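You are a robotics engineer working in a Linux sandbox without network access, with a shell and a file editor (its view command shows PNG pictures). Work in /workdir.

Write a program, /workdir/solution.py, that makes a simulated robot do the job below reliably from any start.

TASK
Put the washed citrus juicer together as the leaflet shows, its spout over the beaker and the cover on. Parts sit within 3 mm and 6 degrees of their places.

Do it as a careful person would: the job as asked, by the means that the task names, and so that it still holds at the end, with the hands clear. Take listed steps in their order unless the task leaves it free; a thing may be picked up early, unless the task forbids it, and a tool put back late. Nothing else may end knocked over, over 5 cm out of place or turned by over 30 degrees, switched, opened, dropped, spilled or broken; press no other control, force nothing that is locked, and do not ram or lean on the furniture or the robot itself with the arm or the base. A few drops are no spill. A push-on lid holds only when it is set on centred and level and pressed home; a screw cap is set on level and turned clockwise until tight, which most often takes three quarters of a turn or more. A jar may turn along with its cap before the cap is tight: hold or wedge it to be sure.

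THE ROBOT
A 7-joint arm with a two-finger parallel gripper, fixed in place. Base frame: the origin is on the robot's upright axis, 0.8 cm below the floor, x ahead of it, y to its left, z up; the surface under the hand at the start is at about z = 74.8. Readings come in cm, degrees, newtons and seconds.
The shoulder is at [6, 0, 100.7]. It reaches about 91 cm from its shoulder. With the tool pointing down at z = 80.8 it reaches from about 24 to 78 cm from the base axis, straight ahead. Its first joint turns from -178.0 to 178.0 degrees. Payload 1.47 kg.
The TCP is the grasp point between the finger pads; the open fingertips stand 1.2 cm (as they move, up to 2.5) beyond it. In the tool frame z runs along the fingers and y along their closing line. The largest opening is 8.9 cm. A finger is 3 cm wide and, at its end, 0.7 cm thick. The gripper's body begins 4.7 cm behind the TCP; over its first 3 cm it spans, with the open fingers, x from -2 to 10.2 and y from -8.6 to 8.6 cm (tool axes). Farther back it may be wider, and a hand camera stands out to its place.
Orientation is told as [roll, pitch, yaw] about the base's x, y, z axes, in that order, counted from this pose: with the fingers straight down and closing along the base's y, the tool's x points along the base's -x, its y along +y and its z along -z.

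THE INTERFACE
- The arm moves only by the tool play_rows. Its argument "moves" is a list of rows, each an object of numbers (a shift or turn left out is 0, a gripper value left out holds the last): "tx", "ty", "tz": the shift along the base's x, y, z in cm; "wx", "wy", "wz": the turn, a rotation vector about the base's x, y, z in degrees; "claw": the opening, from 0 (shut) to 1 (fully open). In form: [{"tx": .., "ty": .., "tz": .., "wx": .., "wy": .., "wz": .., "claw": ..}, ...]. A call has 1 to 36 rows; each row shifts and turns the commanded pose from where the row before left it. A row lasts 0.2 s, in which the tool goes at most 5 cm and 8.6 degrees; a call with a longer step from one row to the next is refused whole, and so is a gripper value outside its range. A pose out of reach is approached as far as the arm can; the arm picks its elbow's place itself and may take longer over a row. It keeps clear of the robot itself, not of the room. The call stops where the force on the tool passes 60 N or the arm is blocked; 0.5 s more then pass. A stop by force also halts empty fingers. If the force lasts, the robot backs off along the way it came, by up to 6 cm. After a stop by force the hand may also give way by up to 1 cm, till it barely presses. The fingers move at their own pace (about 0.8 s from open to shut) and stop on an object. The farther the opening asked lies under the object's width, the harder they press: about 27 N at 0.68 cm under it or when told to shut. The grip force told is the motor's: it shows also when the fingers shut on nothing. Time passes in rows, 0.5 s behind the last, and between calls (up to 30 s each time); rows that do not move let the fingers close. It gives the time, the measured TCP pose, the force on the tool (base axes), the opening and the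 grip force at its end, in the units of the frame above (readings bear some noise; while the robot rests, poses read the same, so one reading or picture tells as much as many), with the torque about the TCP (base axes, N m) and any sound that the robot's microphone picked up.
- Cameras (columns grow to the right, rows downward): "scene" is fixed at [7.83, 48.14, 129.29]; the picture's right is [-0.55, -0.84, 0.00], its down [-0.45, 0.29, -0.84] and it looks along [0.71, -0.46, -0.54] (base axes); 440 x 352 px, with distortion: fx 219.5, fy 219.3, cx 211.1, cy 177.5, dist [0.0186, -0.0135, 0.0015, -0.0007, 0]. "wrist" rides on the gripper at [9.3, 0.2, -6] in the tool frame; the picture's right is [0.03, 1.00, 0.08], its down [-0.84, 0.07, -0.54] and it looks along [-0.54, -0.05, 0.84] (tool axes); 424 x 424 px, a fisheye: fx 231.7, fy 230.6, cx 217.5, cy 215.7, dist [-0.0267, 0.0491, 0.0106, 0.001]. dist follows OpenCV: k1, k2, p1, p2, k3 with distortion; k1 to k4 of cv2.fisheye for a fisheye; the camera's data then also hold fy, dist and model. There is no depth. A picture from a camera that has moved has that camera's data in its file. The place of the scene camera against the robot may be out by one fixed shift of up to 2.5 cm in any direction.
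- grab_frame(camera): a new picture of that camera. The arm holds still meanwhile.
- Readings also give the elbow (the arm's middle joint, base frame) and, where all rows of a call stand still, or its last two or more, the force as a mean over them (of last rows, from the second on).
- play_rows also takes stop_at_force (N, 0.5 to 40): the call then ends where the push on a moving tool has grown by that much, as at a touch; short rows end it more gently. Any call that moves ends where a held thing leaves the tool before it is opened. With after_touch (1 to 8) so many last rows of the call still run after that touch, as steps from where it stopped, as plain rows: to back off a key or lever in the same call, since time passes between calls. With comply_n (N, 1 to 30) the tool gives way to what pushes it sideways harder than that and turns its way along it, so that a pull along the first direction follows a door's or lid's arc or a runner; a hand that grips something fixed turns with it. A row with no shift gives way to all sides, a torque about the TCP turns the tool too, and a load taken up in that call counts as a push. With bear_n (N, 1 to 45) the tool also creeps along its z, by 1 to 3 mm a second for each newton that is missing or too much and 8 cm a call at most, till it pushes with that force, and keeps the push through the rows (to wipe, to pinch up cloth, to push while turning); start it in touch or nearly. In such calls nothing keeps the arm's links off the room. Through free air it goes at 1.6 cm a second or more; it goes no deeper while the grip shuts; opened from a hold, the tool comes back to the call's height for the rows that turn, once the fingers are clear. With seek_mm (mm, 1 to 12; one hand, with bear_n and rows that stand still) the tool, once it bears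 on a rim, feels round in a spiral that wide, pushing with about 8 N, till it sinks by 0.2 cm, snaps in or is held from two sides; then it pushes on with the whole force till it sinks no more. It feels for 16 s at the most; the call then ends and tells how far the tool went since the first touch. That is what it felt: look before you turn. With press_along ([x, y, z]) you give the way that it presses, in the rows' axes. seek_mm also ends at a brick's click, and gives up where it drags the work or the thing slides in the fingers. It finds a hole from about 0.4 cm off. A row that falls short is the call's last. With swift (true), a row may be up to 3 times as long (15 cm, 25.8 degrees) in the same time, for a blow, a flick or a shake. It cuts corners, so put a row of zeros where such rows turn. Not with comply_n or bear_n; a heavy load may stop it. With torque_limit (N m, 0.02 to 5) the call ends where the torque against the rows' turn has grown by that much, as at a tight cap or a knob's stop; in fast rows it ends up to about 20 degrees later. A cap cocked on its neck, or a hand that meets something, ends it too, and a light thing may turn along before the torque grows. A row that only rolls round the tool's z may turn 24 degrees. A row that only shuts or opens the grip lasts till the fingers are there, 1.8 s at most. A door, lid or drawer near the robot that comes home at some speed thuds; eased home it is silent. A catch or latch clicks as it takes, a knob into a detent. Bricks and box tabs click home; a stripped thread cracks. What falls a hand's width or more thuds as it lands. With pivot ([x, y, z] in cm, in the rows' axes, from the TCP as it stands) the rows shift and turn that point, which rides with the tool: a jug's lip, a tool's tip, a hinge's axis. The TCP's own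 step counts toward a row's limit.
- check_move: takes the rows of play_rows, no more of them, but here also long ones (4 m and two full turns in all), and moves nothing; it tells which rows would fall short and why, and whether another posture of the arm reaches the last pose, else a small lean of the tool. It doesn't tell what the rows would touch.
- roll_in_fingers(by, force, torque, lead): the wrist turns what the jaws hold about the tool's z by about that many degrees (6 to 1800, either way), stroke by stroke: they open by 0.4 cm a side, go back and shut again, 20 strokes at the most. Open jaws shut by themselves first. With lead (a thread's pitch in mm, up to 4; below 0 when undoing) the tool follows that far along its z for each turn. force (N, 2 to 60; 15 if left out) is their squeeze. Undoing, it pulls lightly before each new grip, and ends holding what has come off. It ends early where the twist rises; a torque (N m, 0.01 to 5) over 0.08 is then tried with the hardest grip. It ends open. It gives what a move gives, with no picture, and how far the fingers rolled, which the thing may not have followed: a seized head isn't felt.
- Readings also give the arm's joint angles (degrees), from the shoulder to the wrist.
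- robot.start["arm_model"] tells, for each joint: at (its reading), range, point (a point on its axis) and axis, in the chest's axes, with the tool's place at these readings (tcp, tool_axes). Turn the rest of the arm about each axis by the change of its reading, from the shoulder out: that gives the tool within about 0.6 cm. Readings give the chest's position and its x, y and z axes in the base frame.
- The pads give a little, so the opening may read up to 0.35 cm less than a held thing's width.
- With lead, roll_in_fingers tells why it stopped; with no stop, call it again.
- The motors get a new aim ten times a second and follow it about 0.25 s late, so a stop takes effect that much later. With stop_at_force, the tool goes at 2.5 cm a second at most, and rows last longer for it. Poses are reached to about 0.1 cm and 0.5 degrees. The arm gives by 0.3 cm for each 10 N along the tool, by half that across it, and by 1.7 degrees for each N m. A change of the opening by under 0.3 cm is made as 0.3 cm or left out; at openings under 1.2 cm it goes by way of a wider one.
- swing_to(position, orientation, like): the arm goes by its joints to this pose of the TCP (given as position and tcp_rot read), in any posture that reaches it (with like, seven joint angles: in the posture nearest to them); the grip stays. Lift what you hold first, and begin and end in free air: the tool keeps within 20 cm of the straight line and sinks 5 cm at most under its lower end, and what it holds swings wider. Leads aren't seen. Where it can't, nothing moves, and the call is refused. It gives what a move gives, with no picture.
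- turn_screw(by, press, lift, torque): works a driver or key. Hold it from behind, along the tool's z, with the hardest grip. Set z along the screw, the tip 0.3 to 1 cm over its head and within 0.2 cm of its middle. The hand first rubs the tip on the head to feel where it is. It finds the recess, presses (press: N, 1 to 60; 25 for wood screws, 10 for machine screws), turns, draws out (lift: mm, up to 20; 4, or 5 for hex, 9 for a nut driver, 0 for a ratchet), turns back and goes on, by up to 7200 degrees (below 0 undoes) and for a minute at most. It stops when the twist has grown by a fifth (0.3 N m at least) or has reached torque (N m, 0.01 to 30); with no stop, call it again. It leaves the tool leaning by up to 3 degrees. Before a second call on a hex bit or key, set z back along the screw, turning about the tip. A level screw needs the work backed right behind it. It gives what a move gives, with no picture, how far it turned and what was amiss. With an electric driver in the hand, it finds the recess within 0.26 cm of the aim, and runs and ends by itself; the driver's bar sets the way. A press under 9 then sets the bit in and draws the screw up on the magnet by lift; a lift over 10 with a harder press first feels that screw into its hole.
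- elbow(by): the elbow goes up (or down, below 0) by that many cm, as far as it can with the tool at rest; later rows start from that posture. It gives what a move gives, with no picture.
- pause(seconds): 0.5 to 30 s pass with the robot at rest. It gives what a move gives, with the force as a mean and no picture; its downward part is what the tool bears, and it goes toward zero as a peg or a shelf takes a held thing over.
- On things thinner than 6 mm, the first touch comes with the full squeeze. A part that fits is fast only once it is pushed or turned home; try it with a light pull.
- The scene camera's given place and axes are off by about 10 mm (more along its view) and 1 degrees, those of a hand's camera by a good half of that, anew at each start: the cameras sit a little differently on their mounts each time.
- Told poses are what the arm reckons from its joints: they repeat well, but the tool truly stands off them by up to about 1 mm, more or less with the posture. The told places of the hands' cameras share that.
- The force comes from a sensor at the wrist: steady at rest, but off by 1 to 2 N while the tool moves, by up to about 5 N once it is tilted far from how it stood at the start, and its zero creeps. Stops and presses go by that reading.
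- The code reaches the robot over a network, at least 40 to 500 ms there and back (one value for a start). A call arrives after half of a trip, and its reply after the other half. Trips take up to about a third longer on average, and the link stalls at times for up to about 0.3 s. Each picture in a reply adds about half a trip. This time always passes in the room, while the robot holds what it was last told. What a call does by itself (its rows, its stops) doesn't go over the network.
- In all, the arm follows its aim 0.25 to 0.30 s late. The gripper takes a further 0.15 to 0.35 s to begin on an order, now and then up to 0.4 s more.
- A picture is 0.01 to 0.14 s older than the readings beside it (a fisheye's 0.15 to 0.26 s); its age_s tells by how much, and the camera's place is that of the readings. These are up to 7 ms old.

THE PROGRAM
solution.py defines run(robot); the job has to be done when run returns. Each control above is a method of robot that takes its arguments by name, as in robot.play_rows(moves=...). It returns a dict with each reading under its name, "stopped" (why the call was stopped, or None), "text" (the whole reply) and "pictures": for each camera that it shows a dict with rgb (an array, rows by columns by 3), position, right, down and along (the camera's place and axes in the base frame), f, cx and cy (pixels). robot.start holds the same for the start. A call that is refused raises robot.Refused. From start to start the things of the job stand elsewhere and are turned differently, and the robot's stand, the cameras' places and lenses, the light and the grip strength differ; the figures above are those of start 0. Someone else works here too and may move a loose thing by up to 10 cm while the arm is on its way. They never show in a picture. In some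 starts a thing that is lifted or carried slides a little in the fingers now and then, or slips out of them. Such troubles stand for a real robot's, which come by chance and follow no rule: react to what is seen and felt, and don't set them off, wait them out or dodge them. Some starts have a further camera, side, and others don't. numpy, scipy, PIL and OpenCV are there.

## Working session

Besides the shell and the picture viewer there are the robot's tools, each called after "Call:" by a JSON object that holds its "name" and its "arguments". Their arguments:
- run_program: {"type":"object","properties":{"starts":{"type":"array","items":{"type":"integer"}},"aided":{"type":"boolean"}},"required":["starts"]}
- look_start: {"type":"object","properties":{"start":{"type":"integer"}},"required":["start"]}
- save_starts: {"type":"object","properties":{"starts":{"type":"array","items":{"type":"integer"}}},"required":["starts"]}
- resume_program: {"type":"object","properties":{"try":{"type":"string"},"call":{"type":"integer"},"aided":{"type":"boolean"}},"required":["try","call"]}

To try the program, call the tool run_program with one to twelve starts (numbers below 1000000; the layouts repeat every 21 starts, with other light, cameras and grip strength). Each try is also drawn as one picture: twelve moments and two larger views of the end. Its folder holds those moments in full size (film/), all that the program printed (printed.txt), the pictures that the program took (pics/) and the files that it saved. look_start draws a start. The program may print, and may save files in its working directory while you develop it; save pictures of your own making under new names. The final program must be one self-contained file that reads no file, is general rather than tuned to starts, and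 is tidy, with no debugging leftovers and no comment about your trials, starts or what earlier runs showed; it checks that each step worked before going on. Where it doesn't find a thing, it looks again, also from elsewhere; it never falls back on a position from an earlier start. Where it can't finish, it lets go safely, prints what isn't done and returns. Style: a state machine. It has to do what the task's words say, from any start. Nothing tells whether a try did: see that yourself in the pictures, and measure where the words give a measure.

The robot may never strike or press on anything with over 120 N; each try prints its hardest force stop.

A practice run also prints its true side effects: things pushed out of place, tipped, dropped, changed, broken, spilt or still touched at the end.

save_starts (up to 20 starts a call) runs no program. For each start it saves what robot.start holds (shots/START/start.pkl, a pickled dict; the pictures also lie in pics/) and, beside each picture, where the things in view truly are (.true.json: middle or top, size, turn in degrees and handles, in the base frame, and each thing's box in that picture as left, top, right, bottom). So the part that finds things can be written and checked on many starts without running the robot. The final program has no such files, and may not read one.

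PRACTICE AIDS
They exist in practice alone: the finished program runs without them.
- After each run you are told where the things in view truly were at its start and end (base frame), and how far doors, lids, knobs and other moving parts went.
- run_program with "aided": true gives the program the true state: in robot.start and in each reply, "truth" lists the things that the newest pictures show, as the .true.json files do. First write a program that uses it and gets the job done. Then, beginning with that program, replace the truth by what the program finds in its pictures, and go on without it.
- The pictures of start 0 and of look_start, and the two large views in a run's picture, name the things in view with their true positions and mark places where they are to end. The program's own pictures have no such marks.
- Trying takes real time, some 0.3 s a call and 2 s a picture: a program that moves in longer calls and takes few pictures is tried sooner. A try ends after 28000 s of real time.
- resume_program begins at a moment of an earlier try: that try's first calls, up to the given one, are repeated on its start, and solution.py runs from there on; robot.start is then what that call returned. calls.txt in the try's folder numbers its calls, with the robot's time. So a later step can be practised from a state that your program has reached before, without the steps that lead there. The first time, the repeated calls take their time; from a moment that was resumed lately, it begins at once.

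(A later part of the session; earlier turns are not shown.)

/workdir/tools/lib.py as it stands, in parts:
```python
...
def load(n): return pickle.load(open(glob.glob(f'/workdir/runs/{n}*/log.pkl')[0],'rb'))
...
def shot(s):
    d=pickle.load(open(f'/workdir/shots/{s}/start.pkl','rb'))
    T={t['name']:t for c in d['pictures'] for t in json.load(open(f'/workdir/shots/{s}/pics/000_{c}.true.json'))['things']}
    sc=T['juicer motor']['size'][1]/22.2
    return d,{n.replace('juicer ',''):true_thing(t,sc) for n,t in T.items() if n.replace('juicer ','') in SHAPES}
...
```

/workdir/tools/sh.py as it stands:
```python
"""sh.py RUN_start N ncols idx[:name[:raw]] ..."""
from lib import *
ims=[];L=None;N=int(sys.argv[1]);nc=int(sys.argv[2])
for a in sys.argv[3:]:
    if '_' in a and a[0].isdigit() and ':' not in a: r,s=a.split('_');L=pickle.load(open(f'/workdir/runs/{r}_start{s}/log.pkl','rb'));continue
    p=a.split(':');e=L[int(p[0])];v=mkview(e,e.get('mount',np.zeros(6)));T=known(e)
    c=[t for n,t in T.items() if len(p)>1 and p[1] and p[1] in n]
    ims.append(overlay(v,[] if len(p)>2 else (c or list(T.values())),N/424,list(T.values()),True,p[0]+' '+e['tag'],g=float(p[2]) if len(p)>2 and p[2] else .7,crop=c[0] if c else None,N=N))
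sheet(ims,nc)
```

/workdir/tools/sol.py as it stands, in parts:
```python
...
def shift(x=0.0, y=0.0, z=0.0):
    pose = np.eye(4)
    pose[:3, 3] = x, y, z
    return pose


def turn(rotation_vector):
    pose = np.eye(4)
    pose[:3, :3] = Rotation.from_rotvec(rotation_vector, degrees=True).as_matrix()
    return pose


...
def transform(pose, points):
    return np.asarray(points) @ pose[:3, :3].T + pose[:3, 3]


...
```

```bash
cd /workdir && for s in 0 3 4 6 9 10 11; do echo "== $s"; grep "^gap\|^placed\|MISSING\|TROUBLE" runs/021_start$s/trace.txt | awk '/^gap/{printf "%s ",$2;next} /^placed/{ sub(/tool \[[^]]*\]/,""); print "=> " $0;next} {print}' | cut -c1-190; done
```

```text
== 0
0.63 0.15 => placed drip pan 0.0 | err [-0.11 -0.04  0.1 ]  yaw -0.1 tilt 0/0 | TRUE rel [  0.07 -11.09   0.8 ] yaw 0.0
0.05 => placed drip grid 0.0 | err [ 0.01 -0.02  0.08]  yaw -0.3 tilt 0/0 | TRUE rel [  0.05 -11.19   1.1 ] yaw 0.0
0.03 => placed juice beaker 0.48 | err [ 0.05  0.04 -0.02]  yaw 0.0 tilt 0/0 | TRUE rel [  0.05 -11.19   2.2 ] yaw -161.0
0.07 => placed drive shaft 0.0 | err [ 0.02 -0.01  0.07]  yaw 0.7 tilt 0/0 | TRUE rel [ 0.07 -0.01  9.9 ] yaw -1.0
0.07 => placed juice bowl 0.54 | err [ 0.05 -0.09  0.14]  yaw -173.1 tilt 0/0 | TRUE rel [-0.03  0.01  9.9 ] yaw 173.0
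0.76 -0.23 => placed pulp strainer 0.0 | err [0.14 0.35 0.12]  yaw 0.0 tilt 1/0 | TRUE rel [-0.03  0.02 11.3 ] yaw -70.0
1.77 1.79 2.07 1.75 0.18 => placed small reamer 0.0 | err [ 0.01 -0.17  0.21]  yaw -21.8 tilt 0/0 | TRUE rel [-0.03  0.02 14.8 ] yaw 7.0
TROUBLE the hand met something at the large reamer
TROUBLE the hand met something at the large reamer
TROUBLE the hand met something at the large reamer
TROUBLE the hand met something at the large reamer
TROUBLE the hand met something at the large reamer
0.1 => placed large reamer 0.0 | err [-0.03 -0.06  0.06]  yaw 0.0 tilt 0/0 | TRUE rel [ 0.09  0.09 14.8 ] yaw 94.0
0.11 => placed dust cover 0.35 | err [0.1  0.01 0.11]  yaw 0.0 tilt 0/0 | TRUE rel [-0.05 -0.08 14.  ] yaw -1.0
== 3
TROUBLE the drip pan is not where it was
-0.01 => placed drip pan 0.0 | err [ 0.17 -0.04  0.12]  yaw -0.5 tilt 0/0 | TRUE rel [  0.06 -11.2    0.66] yaw 1.0
1.48 0.09 => placed drip grid 0.0 | err [ 0.09 -0.07  0.23]  yaw -0.1 tilt 0/0 | TRUE rel [ -0.25 -11.34   1.04] yaw 0.0
0.07 => placed juice beaker 0.42 | err [ 0.15 -0.02  0.18]  yaw 0.0 tilt 0/0 | TRUE rel [ -0.02 -11.15   2.09] yaw 30.0
0.03 => placed drive shaft 0.0 | err [ 0.19 -0.03  0.1 ]  yaw -0.9 tilt 0/0 | TRUE rel [-0.05  0.04  9.87] yaw 1.0
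0.18 => placed juice bowl 0.36 | err [ 0.09 -0.16  0.25]  yaw -0.0 tilt 0/0 | TRUE rel [-0.01  0.17  9.87] yaw 0.0
-0.23 => placed pulp strainer 0.0 | err [ 0.3  -0.06  0.05]  yaw 0.0 tilt 0/0 | TRUE rel [-0.13  0.09 11.29] yaw -76.0
1.79 0.16 => placed small reamer 0.0 | err [ 0.38 -0.07  0.3 ]  yaw 14.4 tilt 1/0 | TRUE rel [-0.05  0.04 14.71] yaw -14.0
0.1 => placed large reamer 0.0 | err [ 0.33 -0.09  0.19]  yaw 0.0 tilt 0/0 | TRUE rel [ 0.    0.13 14.71] yaw 12.0
0.14 => placed dust cover 0.67 | err [0.16 0.04 0.2 ]  yaw 0.0 tilt 0/0 | TRUE rel [ 0.    0.13 13.95] yaw -175.0
== 4
MISSING juice beaker
0.52 -0.05 => placed drip pan 0.0 | err [ 0.19 -0.16 -0.15]  yaw 0.3 tilt 0/0 | TRUE rel [ -0.1  -11.27   0.7 ] yaw 0.0
1.38 0.05 => placed drip grid 0.0 | err [ 0.14 -0.08 -0.08]  yaw -0.2 tilt 0/0 | TRUE rel [ -0.16 -11.35   1.1 ] yaw 0.0
0.14 => placed juice beaker 0.47 | err [ 0.04 -0.02  0.03]  yaw 0.0 tilt 0/0 | TRUE rel [ -0.12 -11.13   2.11] yaw 60.0
-0.0 => placed drive shaft 0.0 | err [ 0.09 -0.   -0.06]  yaw -2.1 tilt 0/0 | TRUE rel [-0.03 -0.    9.84] yaw 2.0
0.12 => placed juice bowl 0.63 | err [ 0.03 -0.02  0.07]  yaw 109.3 tilt 0/0 | TRUE rel [-0.1   0.04  9.84] yaw -109.0
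-0.08 => placed pulp strainer 0.0 | err [ 0.05 -0.09 -0.04]  yaw 0.0 tilt 0/0 | TRUE rel [-0.17 -0.02 11.25] yaw 150.0
1.61 1.62 0.04 => placed small reamer 0.0 | err [ 0.07 -0.02 -0.02]  yaw 29.2 tilt 0/0 | TRUE rel [-0.03 -0.   14.77] yaw -14.0
0.06 => placed large reamer 0.0 | err [ 0.03 -0.05  0.06]  yaw 0.0 tilt 0/1 | TRUE rel [-0.11  0.06 14.67] yaw -104.0
0.06 => placed dust cover 0.51 | err [ 0.14 -0.01 -0.02]  yaw 0.0 tilt 0/0 | TRUE rel [-0.03 -0.   13.96] yaw -68.0
== 6
0.07 => placed drip pan 0.0 | err [-0.03  0.16 -0.01]  yaw -0.1 tilt 0/0 | TRUE rel [ -0.07 -11.12   0.78] yaw 0.0
0.09 => placed drip grid 0.0 | err [0.02 0.17 0.13]  yaw 0.0 tilt 0/0 | TRUE rel [ -0.14 -11.05   1.07] yaw 0.0
0.07 => placed juice beaker 0.64 | err [0.09 0.07 0.04]  yaw 0.0 tilt 0/0 | TRUE rel [  0.   -11.05   2.14] yaw -128.0
-0.05 => placed drive shaft 0.0 | err [0.01 0.07 0.02]  yaw 1.1 tilt 0/0 | TRUE rel [0.07 0.04 9.83] yaw -1.0
-0.05 => placed juice bowl 0.79 | err [-0.05 -0.03  0.05]  yaw 0.0 tilt 0/0 | TRUE rel [0.21 0.17 9.83] yaw 0.0
0.4 -0.4 => placed pulp strainer 0.0 | err [ 0.11 -0.14  0.02]  yaw 0.0 tilt 0/0 | TRUE rel [ 0.21  0.18 11.29] yaw -70.0
TROUBLE the hand met something at the small reamer
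1.56 0.21 => placed small reamer 0.0 | err [ 0.12 -0.06  0.24]  yaw -13.4 tilt 0/0 | TRUE rel [ 0.    0.11 14.8 ] yaw 13.0
0.0 => placed large reamer 0.34 | err [0.05 0.06 0.09]  yaw 0.0 tilt 0/1 | TRUE rel [ 0.   -0.03 14.7 ] yaw -25.0
-0.01 => placed dust cover 0.6 | err [ 0.    0.02 -0.03]  yaw 0.0 tilt 0/0 | TRUE rel [ 0.07  0.18 14.02] yaw -151.0
== 9
0.06 => placed drip pan 0.0 | err [ 0.    0.04 -0.05]  yaw -0.0 tilt 0/0 | TRUE rel [ -0.1  -11.1    0.76] yaw 0.0
1.36 0.05 => placed drip grid 0.0 | err [-0.16 -0.03 -0.07]  yaw -0.2 tilt 1/0 | TRUE rel [ -0.28 -11.21   1.14] yaw 0.0
0.01 => placed juice beaker 0.68 | err [-0.05 -0.02 -0.03]  yaw 0.0 tilt 0/0 | TRUE rel [ -0.07 -11.23   2.09] yaw 104.0
0.13 => placed drive shaft 0.0 | err [0.05 0.02 0.09]  yaw -0.3 tilt 0/0 | TRUE rel [0.   0.13 9.87] yaw 0.0
-0.09 => placed juice bowl 0.42 | err [ 0.11  0.03 -0.11]  yaw -72.4 tilt 0/0 | TRUE rel [0.05 0.15 9.87] yaw 72.0
TROUBLE the pulp strainer is not where it was
-0.19 => placed pulp strainer 0.0 | err [-0.25 -0.03 -0.06]  yaw 0.0 tilt 0/0 | TRUE rel [-0.05  0.04 11.29] yaw -163.0
TROUBLE the small reamer slipped out of the fingers
TROUBLE the small reamer is not to be seen
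TROUBLE the small reamer is not to be seen
== 10
0.61 0.06 => placed drip pan 0.0 | err [ 0.02  0.14 -0.01]  yaw -0.2 tilt 0/0 | TRUE rel [  0.06 -11.28   0.79] yaw 0.0
0.08 => placed drip grid 0.0 | err [ 0.06  0.02 -0.01]  yaw -0.3 tilt 0/0 | TRUE rel [  0.08 -11.18   1.19] yaw 0.0
0.02 => placed juice beaker 0.54 | err [ 0.07 -0.03 -0.01]  yaw 0.0 tilt 0/0 | TRUE rel [ -0.   -11.06   2.18] yaw -54.0
0.05 => placed drive shaft 0.0 | err [0.03 0.02 0.03]  yaw -0.3 tilt 0/0 | TRUE rel [0.03 0.03 9.91] yaw 0.0
-0.03 => placed juice bowl 0.37 | err [ 0.   -0.1  -0.02]  yaw -81.1 tilt 0/0 | TRUE rel [0.1  0.05 9.91] yaw 81.0
-0.44 => placed pulp strainer 0.0 | err [0.02 0.22 0.  ]  yaw 0.0 tilt 0/0 | TRUE rel [ 0.02 -0.06 11.3 ] yaw 58.0
0.06 => placed small reamer 0.0 | err [0.06 0.02 0.1 ]  yaw -7.4 tilt 0/0 | TRUE rel [ 0.03  0.03 14.77] yaw 7.0
0.13 => placed large reamer 0.0 | err [0.01 0.03 0.12]  yaw 0.0 tilt 0/1 | TRUE rel [ 0.13  0.02 14.77] yaw 109.0
0.09 => placed dust cover 0.67 | err [0.03 0.03 0.01]  yaw 0.0 tilt 0/0 | TRUE rel [ 0.03  0.03 14.07] yaw -54.0
== 11
-0.01 => placed drip pan 0.0 | err [-0.06 -0.03 -0.11]  yaw -0.0 tilt 0/0 | TRUE rel [  0.1  -11.14   0.8 ] yaw 0.0
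0.01 => placed drip grid 0.0 | err [ 0.08  0.01 -0.02]  yaw -0.2 tilt 0/0 | TRUE rel [  0.12 -11.28   1.1 ] yaw 0.0
-0.05 => placed juice beaker 0.53 | err [-0.04 -0.06 -0.14]  yaw 0.0 tilt 0/0 | TRUE rel [  0.1  -11.14   2.2 ] yaw 17.0
0.01 => placed drive shaft 0.0 | err [ 0.05 -0.17 -0.03]  yaw 0.0 tilt 0/0 | TRUE rel [-0.03 -0.02  9.9 ] yaw 0.0
TROUBLE the juice bowl is not where it was
-0.07 => placed juice bowl 0.65 | err [ 0.04  0.01 -0.07]  yaw 134.2 tilt 0/0 | TRUE rel [ 0.09 -0.03  9.9 ] yaw -134.0
0.42 -0.32 => placed pulp strainer 0.0 | err [-0.12 -0.55 -0.  ]  yaw 0.0 tilt 0/0 | TRUE rel [-0.33  0.02 11.3 ] yaw -69.0
0.04 => placed small reamer 0.0 | err [-0.01 -0.14  0.12]  yaw -6.9 tilt 0/0 | TRUE rel [-0.05  0.06 14.7 ] yaw 8.0
0.05 => placed large reamer 0.0 | err [-0.03 -0.1   0.09]  yaw 0.0 tilt 0/0 | TRUE rel [ 0.01  0.14 14.7 ] yaw 24.0
-0.03 => placed dust cover 0.69 | err [ 0.04 -0.14 -0.05]  yaw 0.0 tilt 0/0 | TRUE rel [ 0.03  0.   14.  ] yaw -15.0
```

```bash
cd /workdir && cat > /tmp/q.py <<'E'
import sys;sys.path.insert(0,'tools')
from lib import *
for s in list(range(20))+list(range(21,41)):
    A=[t for f in glob.glob(f'shots/{s}/pics/*.true.json') for t in json.load(open(f))['things']]
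    trays={tuple(t['centre']):t for t in A if t['name']=='parts tray' and t['centre'][2]>70}.values()
    T={t['name']:t for t in A};o=[]
    for n in ('small reamer','large reamer','drip pan','pulp strainer'):
        if n not in T:o.append('-');continue
        t=min(trays,key=lambda t:norm(np.subtract(t['centre'],T[n]['centre'])))
        d=transform(inv(shift(*t['centre'])@turn(Z*t['yaw'])),T[n]['centre'])[:2]
        o.append(str((np.array(t['size'][:2])/2-abs(d)).round(1)))
    print(s,[t['size'] for t in trays],*o)
E
python /tmp/q.py; grep -A12 "STATE take small" runs/021_start9/trace.txt | cut -c1-200; grep -A5 "STATE carry small" runs/021_start9/trace.txt | cut -c1-220; python tools/sh.py 450 4 021_0 96::.7 021_9 86::.7 87::.7 88::.7 90::.7 91::.7 021_7 17::.5 18::.5
```

```text
STATE take small reamer
      #288 play_ t552 [58.33, -14.77, 81.26] [-0.1, -0.2, 165.0] F [0.4, -0.4, -0.3] T [0.05, 0.05, 0.0] w 5.8 0.0 q [-15, 25, 0, 110, 0, 45, -1]  
         off [ 0.02  0.03 -0.16] [ 0.15  0.17 -0.  ]
         off [ 0.03  0.03 -0.13] [ 0.12  0.07 -0.  ]
      #290 pic 85
confirm small reamer 0.72 [ 0.21 -0.08  0.  ] | err [0.13 0.02 0.16] tool [ 0.11 -0.06] yaw -25.0 tilt 0/0
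      #291 play_ t557 [58.49, -14.83, 76.86] [-0.1, -0.2, 165.0] F [0.3, -0.1, -0.2] T [0.02, 0.04, 0.01] w 5.8 0.0 q [-15, 30, 0, 110, 1, 39, -1]  
         off [-0.04  0.05 -0.15] [ 0.15  0.17 -0.  ]
         off [-0.03  0.05 -0.12] [ 0.12  0.07 -0.  ]
      #293 pic 86
      #294 play_ t565 [58.56, -14.93, 77.03] [-0.2, 0.1, 165.7] F [1.8, 0.4, 2.9] T [0.08, -0.11, 0.43] w 4.12 22.4 q [-16, 30, 0, 110, 0, 39, -2]  
         off [ 0.03 -0.05  0.02] [ 0.17 -0.15  0.7 ]
         off [ 0.03 -0.04  0.02] [ 0.17 -0.15  0.7 ]
STATE carry small reamer
      #297 play_ t570 [58.47, -14.87, 97.02] [-0.1, 0.0, 164.8] F [0.5, -0.1, -0.1] T [0.02, 0.06, 0.0] w 3.64 17.7 q [-15, 14, -1, 98, 0, 67, -1]  
         off [-0.06  0.01 -0.17] [ 0.1  -0.03 -0.2 ]
         off [-0.05  0.01 -0.19] [ 0.07 -0.12 -0.2 ]
      #299 pic 88
TROUBLE the small reamer slipped out of the fingersTraceback (most recent call last):
  File "/tmp/q.py", line 9, in <module>
    t=min(trays,key=lambda t:norm(np.subtract(t['centre'],T[n]['centre'])))
ValueError: min() iterable argument is empty
```

View /workdir/v/a.png

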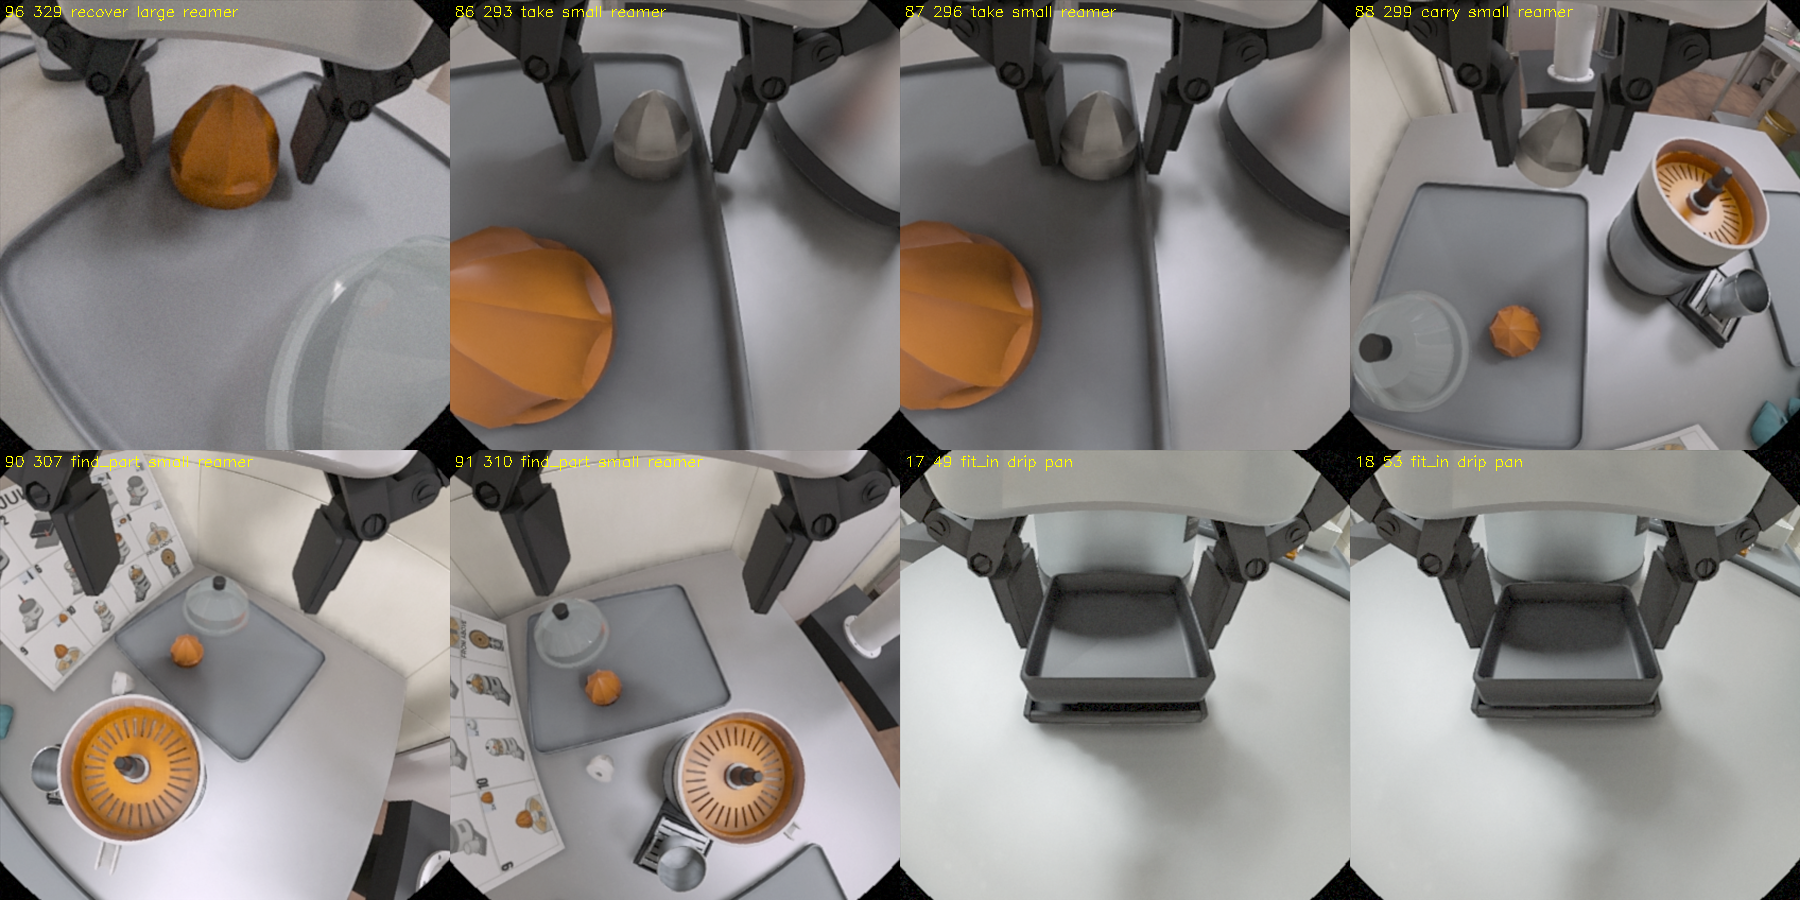

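```bash
cd /workdir && cat > /tmp/q.py <<'E'
import sys;sys.path.insert(0,'tools')
from lib import *
import re
for s in list(range(20))+list(range(21,41)):
    A=[t for f in glob.glob(f'shots/{s}/pics/*.true.json') for t in json.load(open(f))['things']]
    for f in glob.glob(f'runs/013_start{s}/log.pkl')+glob.glob(f'runs/02[01]_start{s}/log.pkl'):
        A+=[e['truth']['parts tray'] for e in pickle.load(open(f,'rb'))[:14] if 'parts tray' in e['truth']]
    trays={round(t['centre'][1]/8):t for t in A if t['name']=='parts tray' and t['centre'][2]>70}.values()
    if len(trays)<2:continue
    T={t['name']:t for t in A};o=[]
    for n in ('small reamer','large reamer','drip pan','pulp strainer'):
        if n not in T:o.append('-');continue
        t=min(trays,key=lambda t:norm(np.subtract(t['centre'],T[n]['centre'])))
        d=transform(inv(shift(*t['centre'])@turn(Z*t['yaw'])),T[n]['centre'])[:2]
        o.append(str((np.array(t['size'][:2])/2-abs(d)).round(1)))
    print(s,T['juicer motor']['size'][1],[t['size'] for t in trays],*o)
E
python /tmp/q.py
```

```text
0 22.2 [[28.0, 29.5, 1.3], [28.0, 29.5, 1.3]] [ 6.6 10.3] [ 3.7 12.3] [7.1 6.6] [10.   8.7]
1 22.2 [[26.5, 32.5, 1.4], [26.5, 32.5, 1.4]] [ 4.2 12.5] [4.6 9.9] [9.  7.4] [10.1  8.5]
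2 23.2 [[27.6, 32.0, 1.4], [27.6, 32.0, 1.4]] [ 6.4 11.6] [ 7.2 16. ] [7.9 7.7] [7.2 7.6]
3 23.4 [[27.8, 33.1, 1.5], [27.8, 33.1, 1.5]] [ 5.4 11.7] [ 4.4 14.2] [7.1 7. ] [10.5  8.2]
4 22.1 [[28.0, 31.4, 1.5], [28.0, 31.4, 1.5]] [ 4.3 11.6] [5.4 9.6] [9.6 6.7] [6.6 6.7]
5 22.1 [[27.4, 32.1, 1.3], [27.4, 32.1, 1.3]] [ 7.2 10.5] [ 5.9 10.8] [9.5 7.7] [6.7 6.8]
6 22.8 [[25.6, 28.7, 1.5], [25.6, 28.7, 1.5]] [ 4. 13.] [4.5 9.8] [6.  5.8] [6.7 7.2]
7 22.0 [[24.9, 29.3, 1.4], [24.9, 29.3, 1.4]] [4.7 9.7] [ 3.6 14.5] [9.  7.2] [7.3 5.9]
8 23.4 [[28.5, 28.7, 1.3], [28.5, 28.7, 1.3]] [ 7.  10.2] [ 5.8 12.4] [8.2 6.3] [7.5 6.7]
9 23.4 [[27.7, 33.1, 1.4], [27.7, 33.1, 1.4]] [ 2.7 11.9] [ 7. 13.] [8.5 6. ] [10.1  9.1]
10 22.4 [[26.0, 32.9, 1.5], [26.0, 32.9, 1.5]] [ 7.4 12.5] [ 3.3 10.4] [7.4 8.8] [9.  9.2]
11 22.2 [[27.5, 28.6, 1.4], [27.5, 28.6, 1.4]] [4.9 9. ] [ 6.7 14.3] [5.6 5.9] [8.9 5.9]
12 22.6 [[24.7, 29.1, 1.4], [24.7, 29.1, 1.4]] [ 4.5 12.2] [ 3.5 14.1] [7.3 6.6] [6.9 6.2]
13 24.2 [[28.1, 29.1, 1.4], [28.1, 29.1, 1.4]] [ 2.8 10.7] [3.9 9.5] [8.1 7.3] [10.2  7. ]
15 22.2 [[25.0, 31.6, 1.5], [25.0, 31.6, 1.5]] [ 6.7 13. ] [ 5.  11.9] [7.5 8.6] [6.8 6.1]
16 23.7 [[26.3, 30.0, 1.3], [26.3, 30.0, 1.3]] [5.5 9.1] [3.9 9.1] [7.2 6.2] [9.4 7.6]
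```

```bash
cd /workdir && cat tools/shapefit.py; python - <<'E'
import pickle
L=pickle.load(open('/workdir/runs/021_start10/log.pkl','rb'))
print([(i,e['tag'].split(' ',1)[1][:14]) for i,e in enumerate(L)][9:50])
E
python tools/sh.py 450 4 021_10 13:pan:.45 25:grid:.7 36:beaker:.7 47:shaft:.5 58::.7 69::.7 101:cover:.7 102::.7
```

```text
"""joint fit of shape literals; usage: shapefit.py RUN [write]"""
from lib import *
import re,sol
SRC=open('/workdir/src/b_shapes.py').read()
spans={}
for n in SHAPES:
    i=SRC.index('"%s": Shape('%n)+len(n)+10;j=i+re.search(r'\],\n\s+(0|90|180|360), \(',SRC[i:]).start()+1;spans[n]=(i,j)
i=SRC.index('        pad, back =');spans['hand']=(i,SRC.index('DARK',i))
FL=re.compile(r'\d+\.\d+')
keys=[(n,l) for n,(i,j) in spans.items() for l in dict.fromkeys(FL.findall(SRC[i:j]))]
val0=np.array([float(l) for n,l in keys]);val=val0.copy();ix={k:i for i,k in enumerate(keys)}
def text(n,v,fmt='%.5f'): i,j=spans[n];return FL.sub(lambda m:fmt%v[ix[n,m.group()]],SRC[i:j])
def build(n,v,op=8.88):
    if n=='hand':
        a=SRC.index('def hand_shape');b=SRC.index('@lru_cache',a);g=dict(vars(sol));exec(SRC[a:spans[n][0]]+text(n,v)+SRC[spans[n][1]:b],g);return g['hand_shape'](op)
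    return Shape(eval('('+text(n,v)+')',vars(sol)),SHAPES[n].period)
C=pickle.load(open('/workdir/v/cal.pkl','rb'));D=[];N=len(keys)
for s,L in logs(sys.argv[1]).items():
    if s==15 and len(sys.argv)>3:continue
    E=[e for e in L if e['cam']=='wrist' and e['truth']['juicer motor']['centre']==L[-1]['truth']['juicer motor']['centre'] and ('cal' in e['tag'] or 'over' in e['tag'] or 'near' in e['tag'])]
    T=truths(L[-1]);x=np.zeros(8+4*len(T));x[:6]=C[s][2]
    D.append(dict(s=s,E=E,V=[mkview(e) for e in E],T=T,x=x,o=N));N+=len(x)
def place(t,sh,x,k): return Thing(sh,t.pose@motion([*x[8+4*k:11+4*k],0,0,x[11+4*k]]),t.scale+x[6])
for win in (5,3,3,2,2,2):
    SH={n:build(n,val) for n in spans};PS={k:build(k[0],val+.01*np.eye(len(val))[i]) for k,i in ix.items()}
    H=np.zeros((N,N));g=np.zeros(N);stat={}
    pr=np.zeros(N);cur=np.zeros(N);pr[:len(val)]=1/.04**2;cur[:len(val)]=val-val0
    for d in D:
        x=d['x'];o=d['o'];pr[o:o+len(x)]=4/np.array([1,1,1,1,1,1,.001,.3]+[.04,.04,.02,.3]*len(d['T']))**2;cur[o:o+len(x)]=x
        TT={n:place(t,SH[n],x,k) for k,(n,t) in enumerate(d['T'].items())}
        for v in d['V']:
            v.set_mount(x[:6]);v.hand.shape=SH['hand']
            for k,(n,t) in enumerate(list(TT.items())+[('hand',v.hand)]):
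                if norm(t.middle-v.eye)>42:continue
                for e in find_edges(t,[v],win,[u for u in TT.values() if u is not t] if n!='hand' else ()):
                    ln=outline(t,v,[u for u in TT.values() if u is not t] if n!='hand' else ())
                    sg=(ln.tones==LIGHT)*1.-(ln.tones==DARK);r0=e.misfit(t.frame);r=r0+sg*x[7];cols=[o+7];J=[sg]
                    for i in range(6):
                        v.set_mount(x[:6]+1e-3*np.eye(6)[i]);J.append((e.misfit(t.frame)-r0)/1e-3);cols.append(o+i)
                    v.set_mount(x[:6])
                    if n!='hand':
                        for i in (6,*range(8+4*k,12+4*k)):
                            J.append((e.misfit(place(d['T'][n],SH[n],x+1e-3*np.eye(len(x))[i],k).frame)-r0)/1e-3);cols.append(o+i)
                    sup=lambda sh:np.array([(ln.normals@so.corners.T).max(1) for so in sh.solids])
                    h=sup(SH[n]);own=(abs(h-(ln.points*ln.normals).sum(1))+np.array([ln.tones!=so.tone for so in SH[n].solids])).argmin(0)
                    e.points=ln.points+.01*ln.normals;rate=(e.misfit(t.frame)-r0)/.01
                    for kk,i in ix.items():
                        if kk[0]==n: J.append(rate*(sup(PS[kk])-h)[own,np.arange(len(own))]/.01);cols.append(i)
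                    J=np.array(J);w=e.strength/(1+(r/(.3*win))**2)*(.3 if n=='hand' else 1)
                    H[np.ix_(cols,cols)]+=(J*w)@J.T;g[cols]+=(J*w)@r
                    for j in set(own):stat.setdefault((n,int(j)),[]).append(np.c_[r,e.strength][own==j])
    st=-np.linalg.solve(H+np.diag(pr),g+pr*cur);val+=st[:len(val)]
    for d in D:d['x']+=st[d['o']:d['o']+len(d['x'])]
for n in spans:
    print(n,' '.join('%s>%.2f'%(l,val[ix[m,l]]) for m,l in keys if m==n and abs(val[ix[m,l]]-float(l))>.006),'|',' '.join('%d:%.2f/%.2f'%(j,np.median(abs(np.vstack(a)[:,0])),np.vstack(a)[:,1].mean()) for (m,j),a in sorted(stat.items()) if m==n))
for d in D:print(d['s'],d['x'][:6],'s %.3f bias %.2f'%tuple(d['x'][6:8]),'dz',d['x'][10::4]);C[d['s']]=(None,None,d['x'][:6])
pickle.dump(C,open('/workdir/v/cal2.pkl','wb'))
if len(sys.argv)>2 and sys.argv[2]=='write':
    out=SRC
    for n,(i,j) in sorted(spans.items(),key=lambda a:-a[1][0]):out=out[:i]+text(n,val,'%.2f')+out[j:]
    open('/workdir/src/b_shapes.py','w').write(out)
[(9, 'survey drip pa'), (10, 'survey drip pa'), (11, 'approach drip '), (12, 'take drip pan'), (13, 'take drip pan'), (14, 'take drip pan'), (15, 'carry drip pan'), (16, 'carry drip pan'), (17, 'fit_in drip pa'), (18, 'fit_in drip pa'), (19, 'fit_in drip pa'), (20, 'let_go drip pa'), (21, 'let_go drip pa'), (22, 'let_go drip pa'), (23, 'approach drip '), (24, 'take drip grid'), (25, 'take drip grid'), (26, 'take drip grid'), (27, 'carry drip gri'), (28, 'carry drip gri'), (29, 'fit_in drip gr'), (30, 'fit_in drip gr'), (31, 'let_go drip gr'), (32, 'let_go drip gr'), (33, 'let_go drip gr'), (34, 'approach juice'), (35, 'take juice bea'), (36, 'take juice bea'), (37, 'take juice bea'), (38, 'carry juice be'), (39, 'carry juice be'), (40, 'fit_in juice b'), (41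, 'fit_in juice b'), (42, 'let_go juice b'), (43, 'let_go juice b'), (44, 'let_go juice b'), (45, 'approach drive'), (46, 'take drive sha'), (47, 'take drive sha'), (48, 'take drive sha'), (49, 'carry drive sh')]
```

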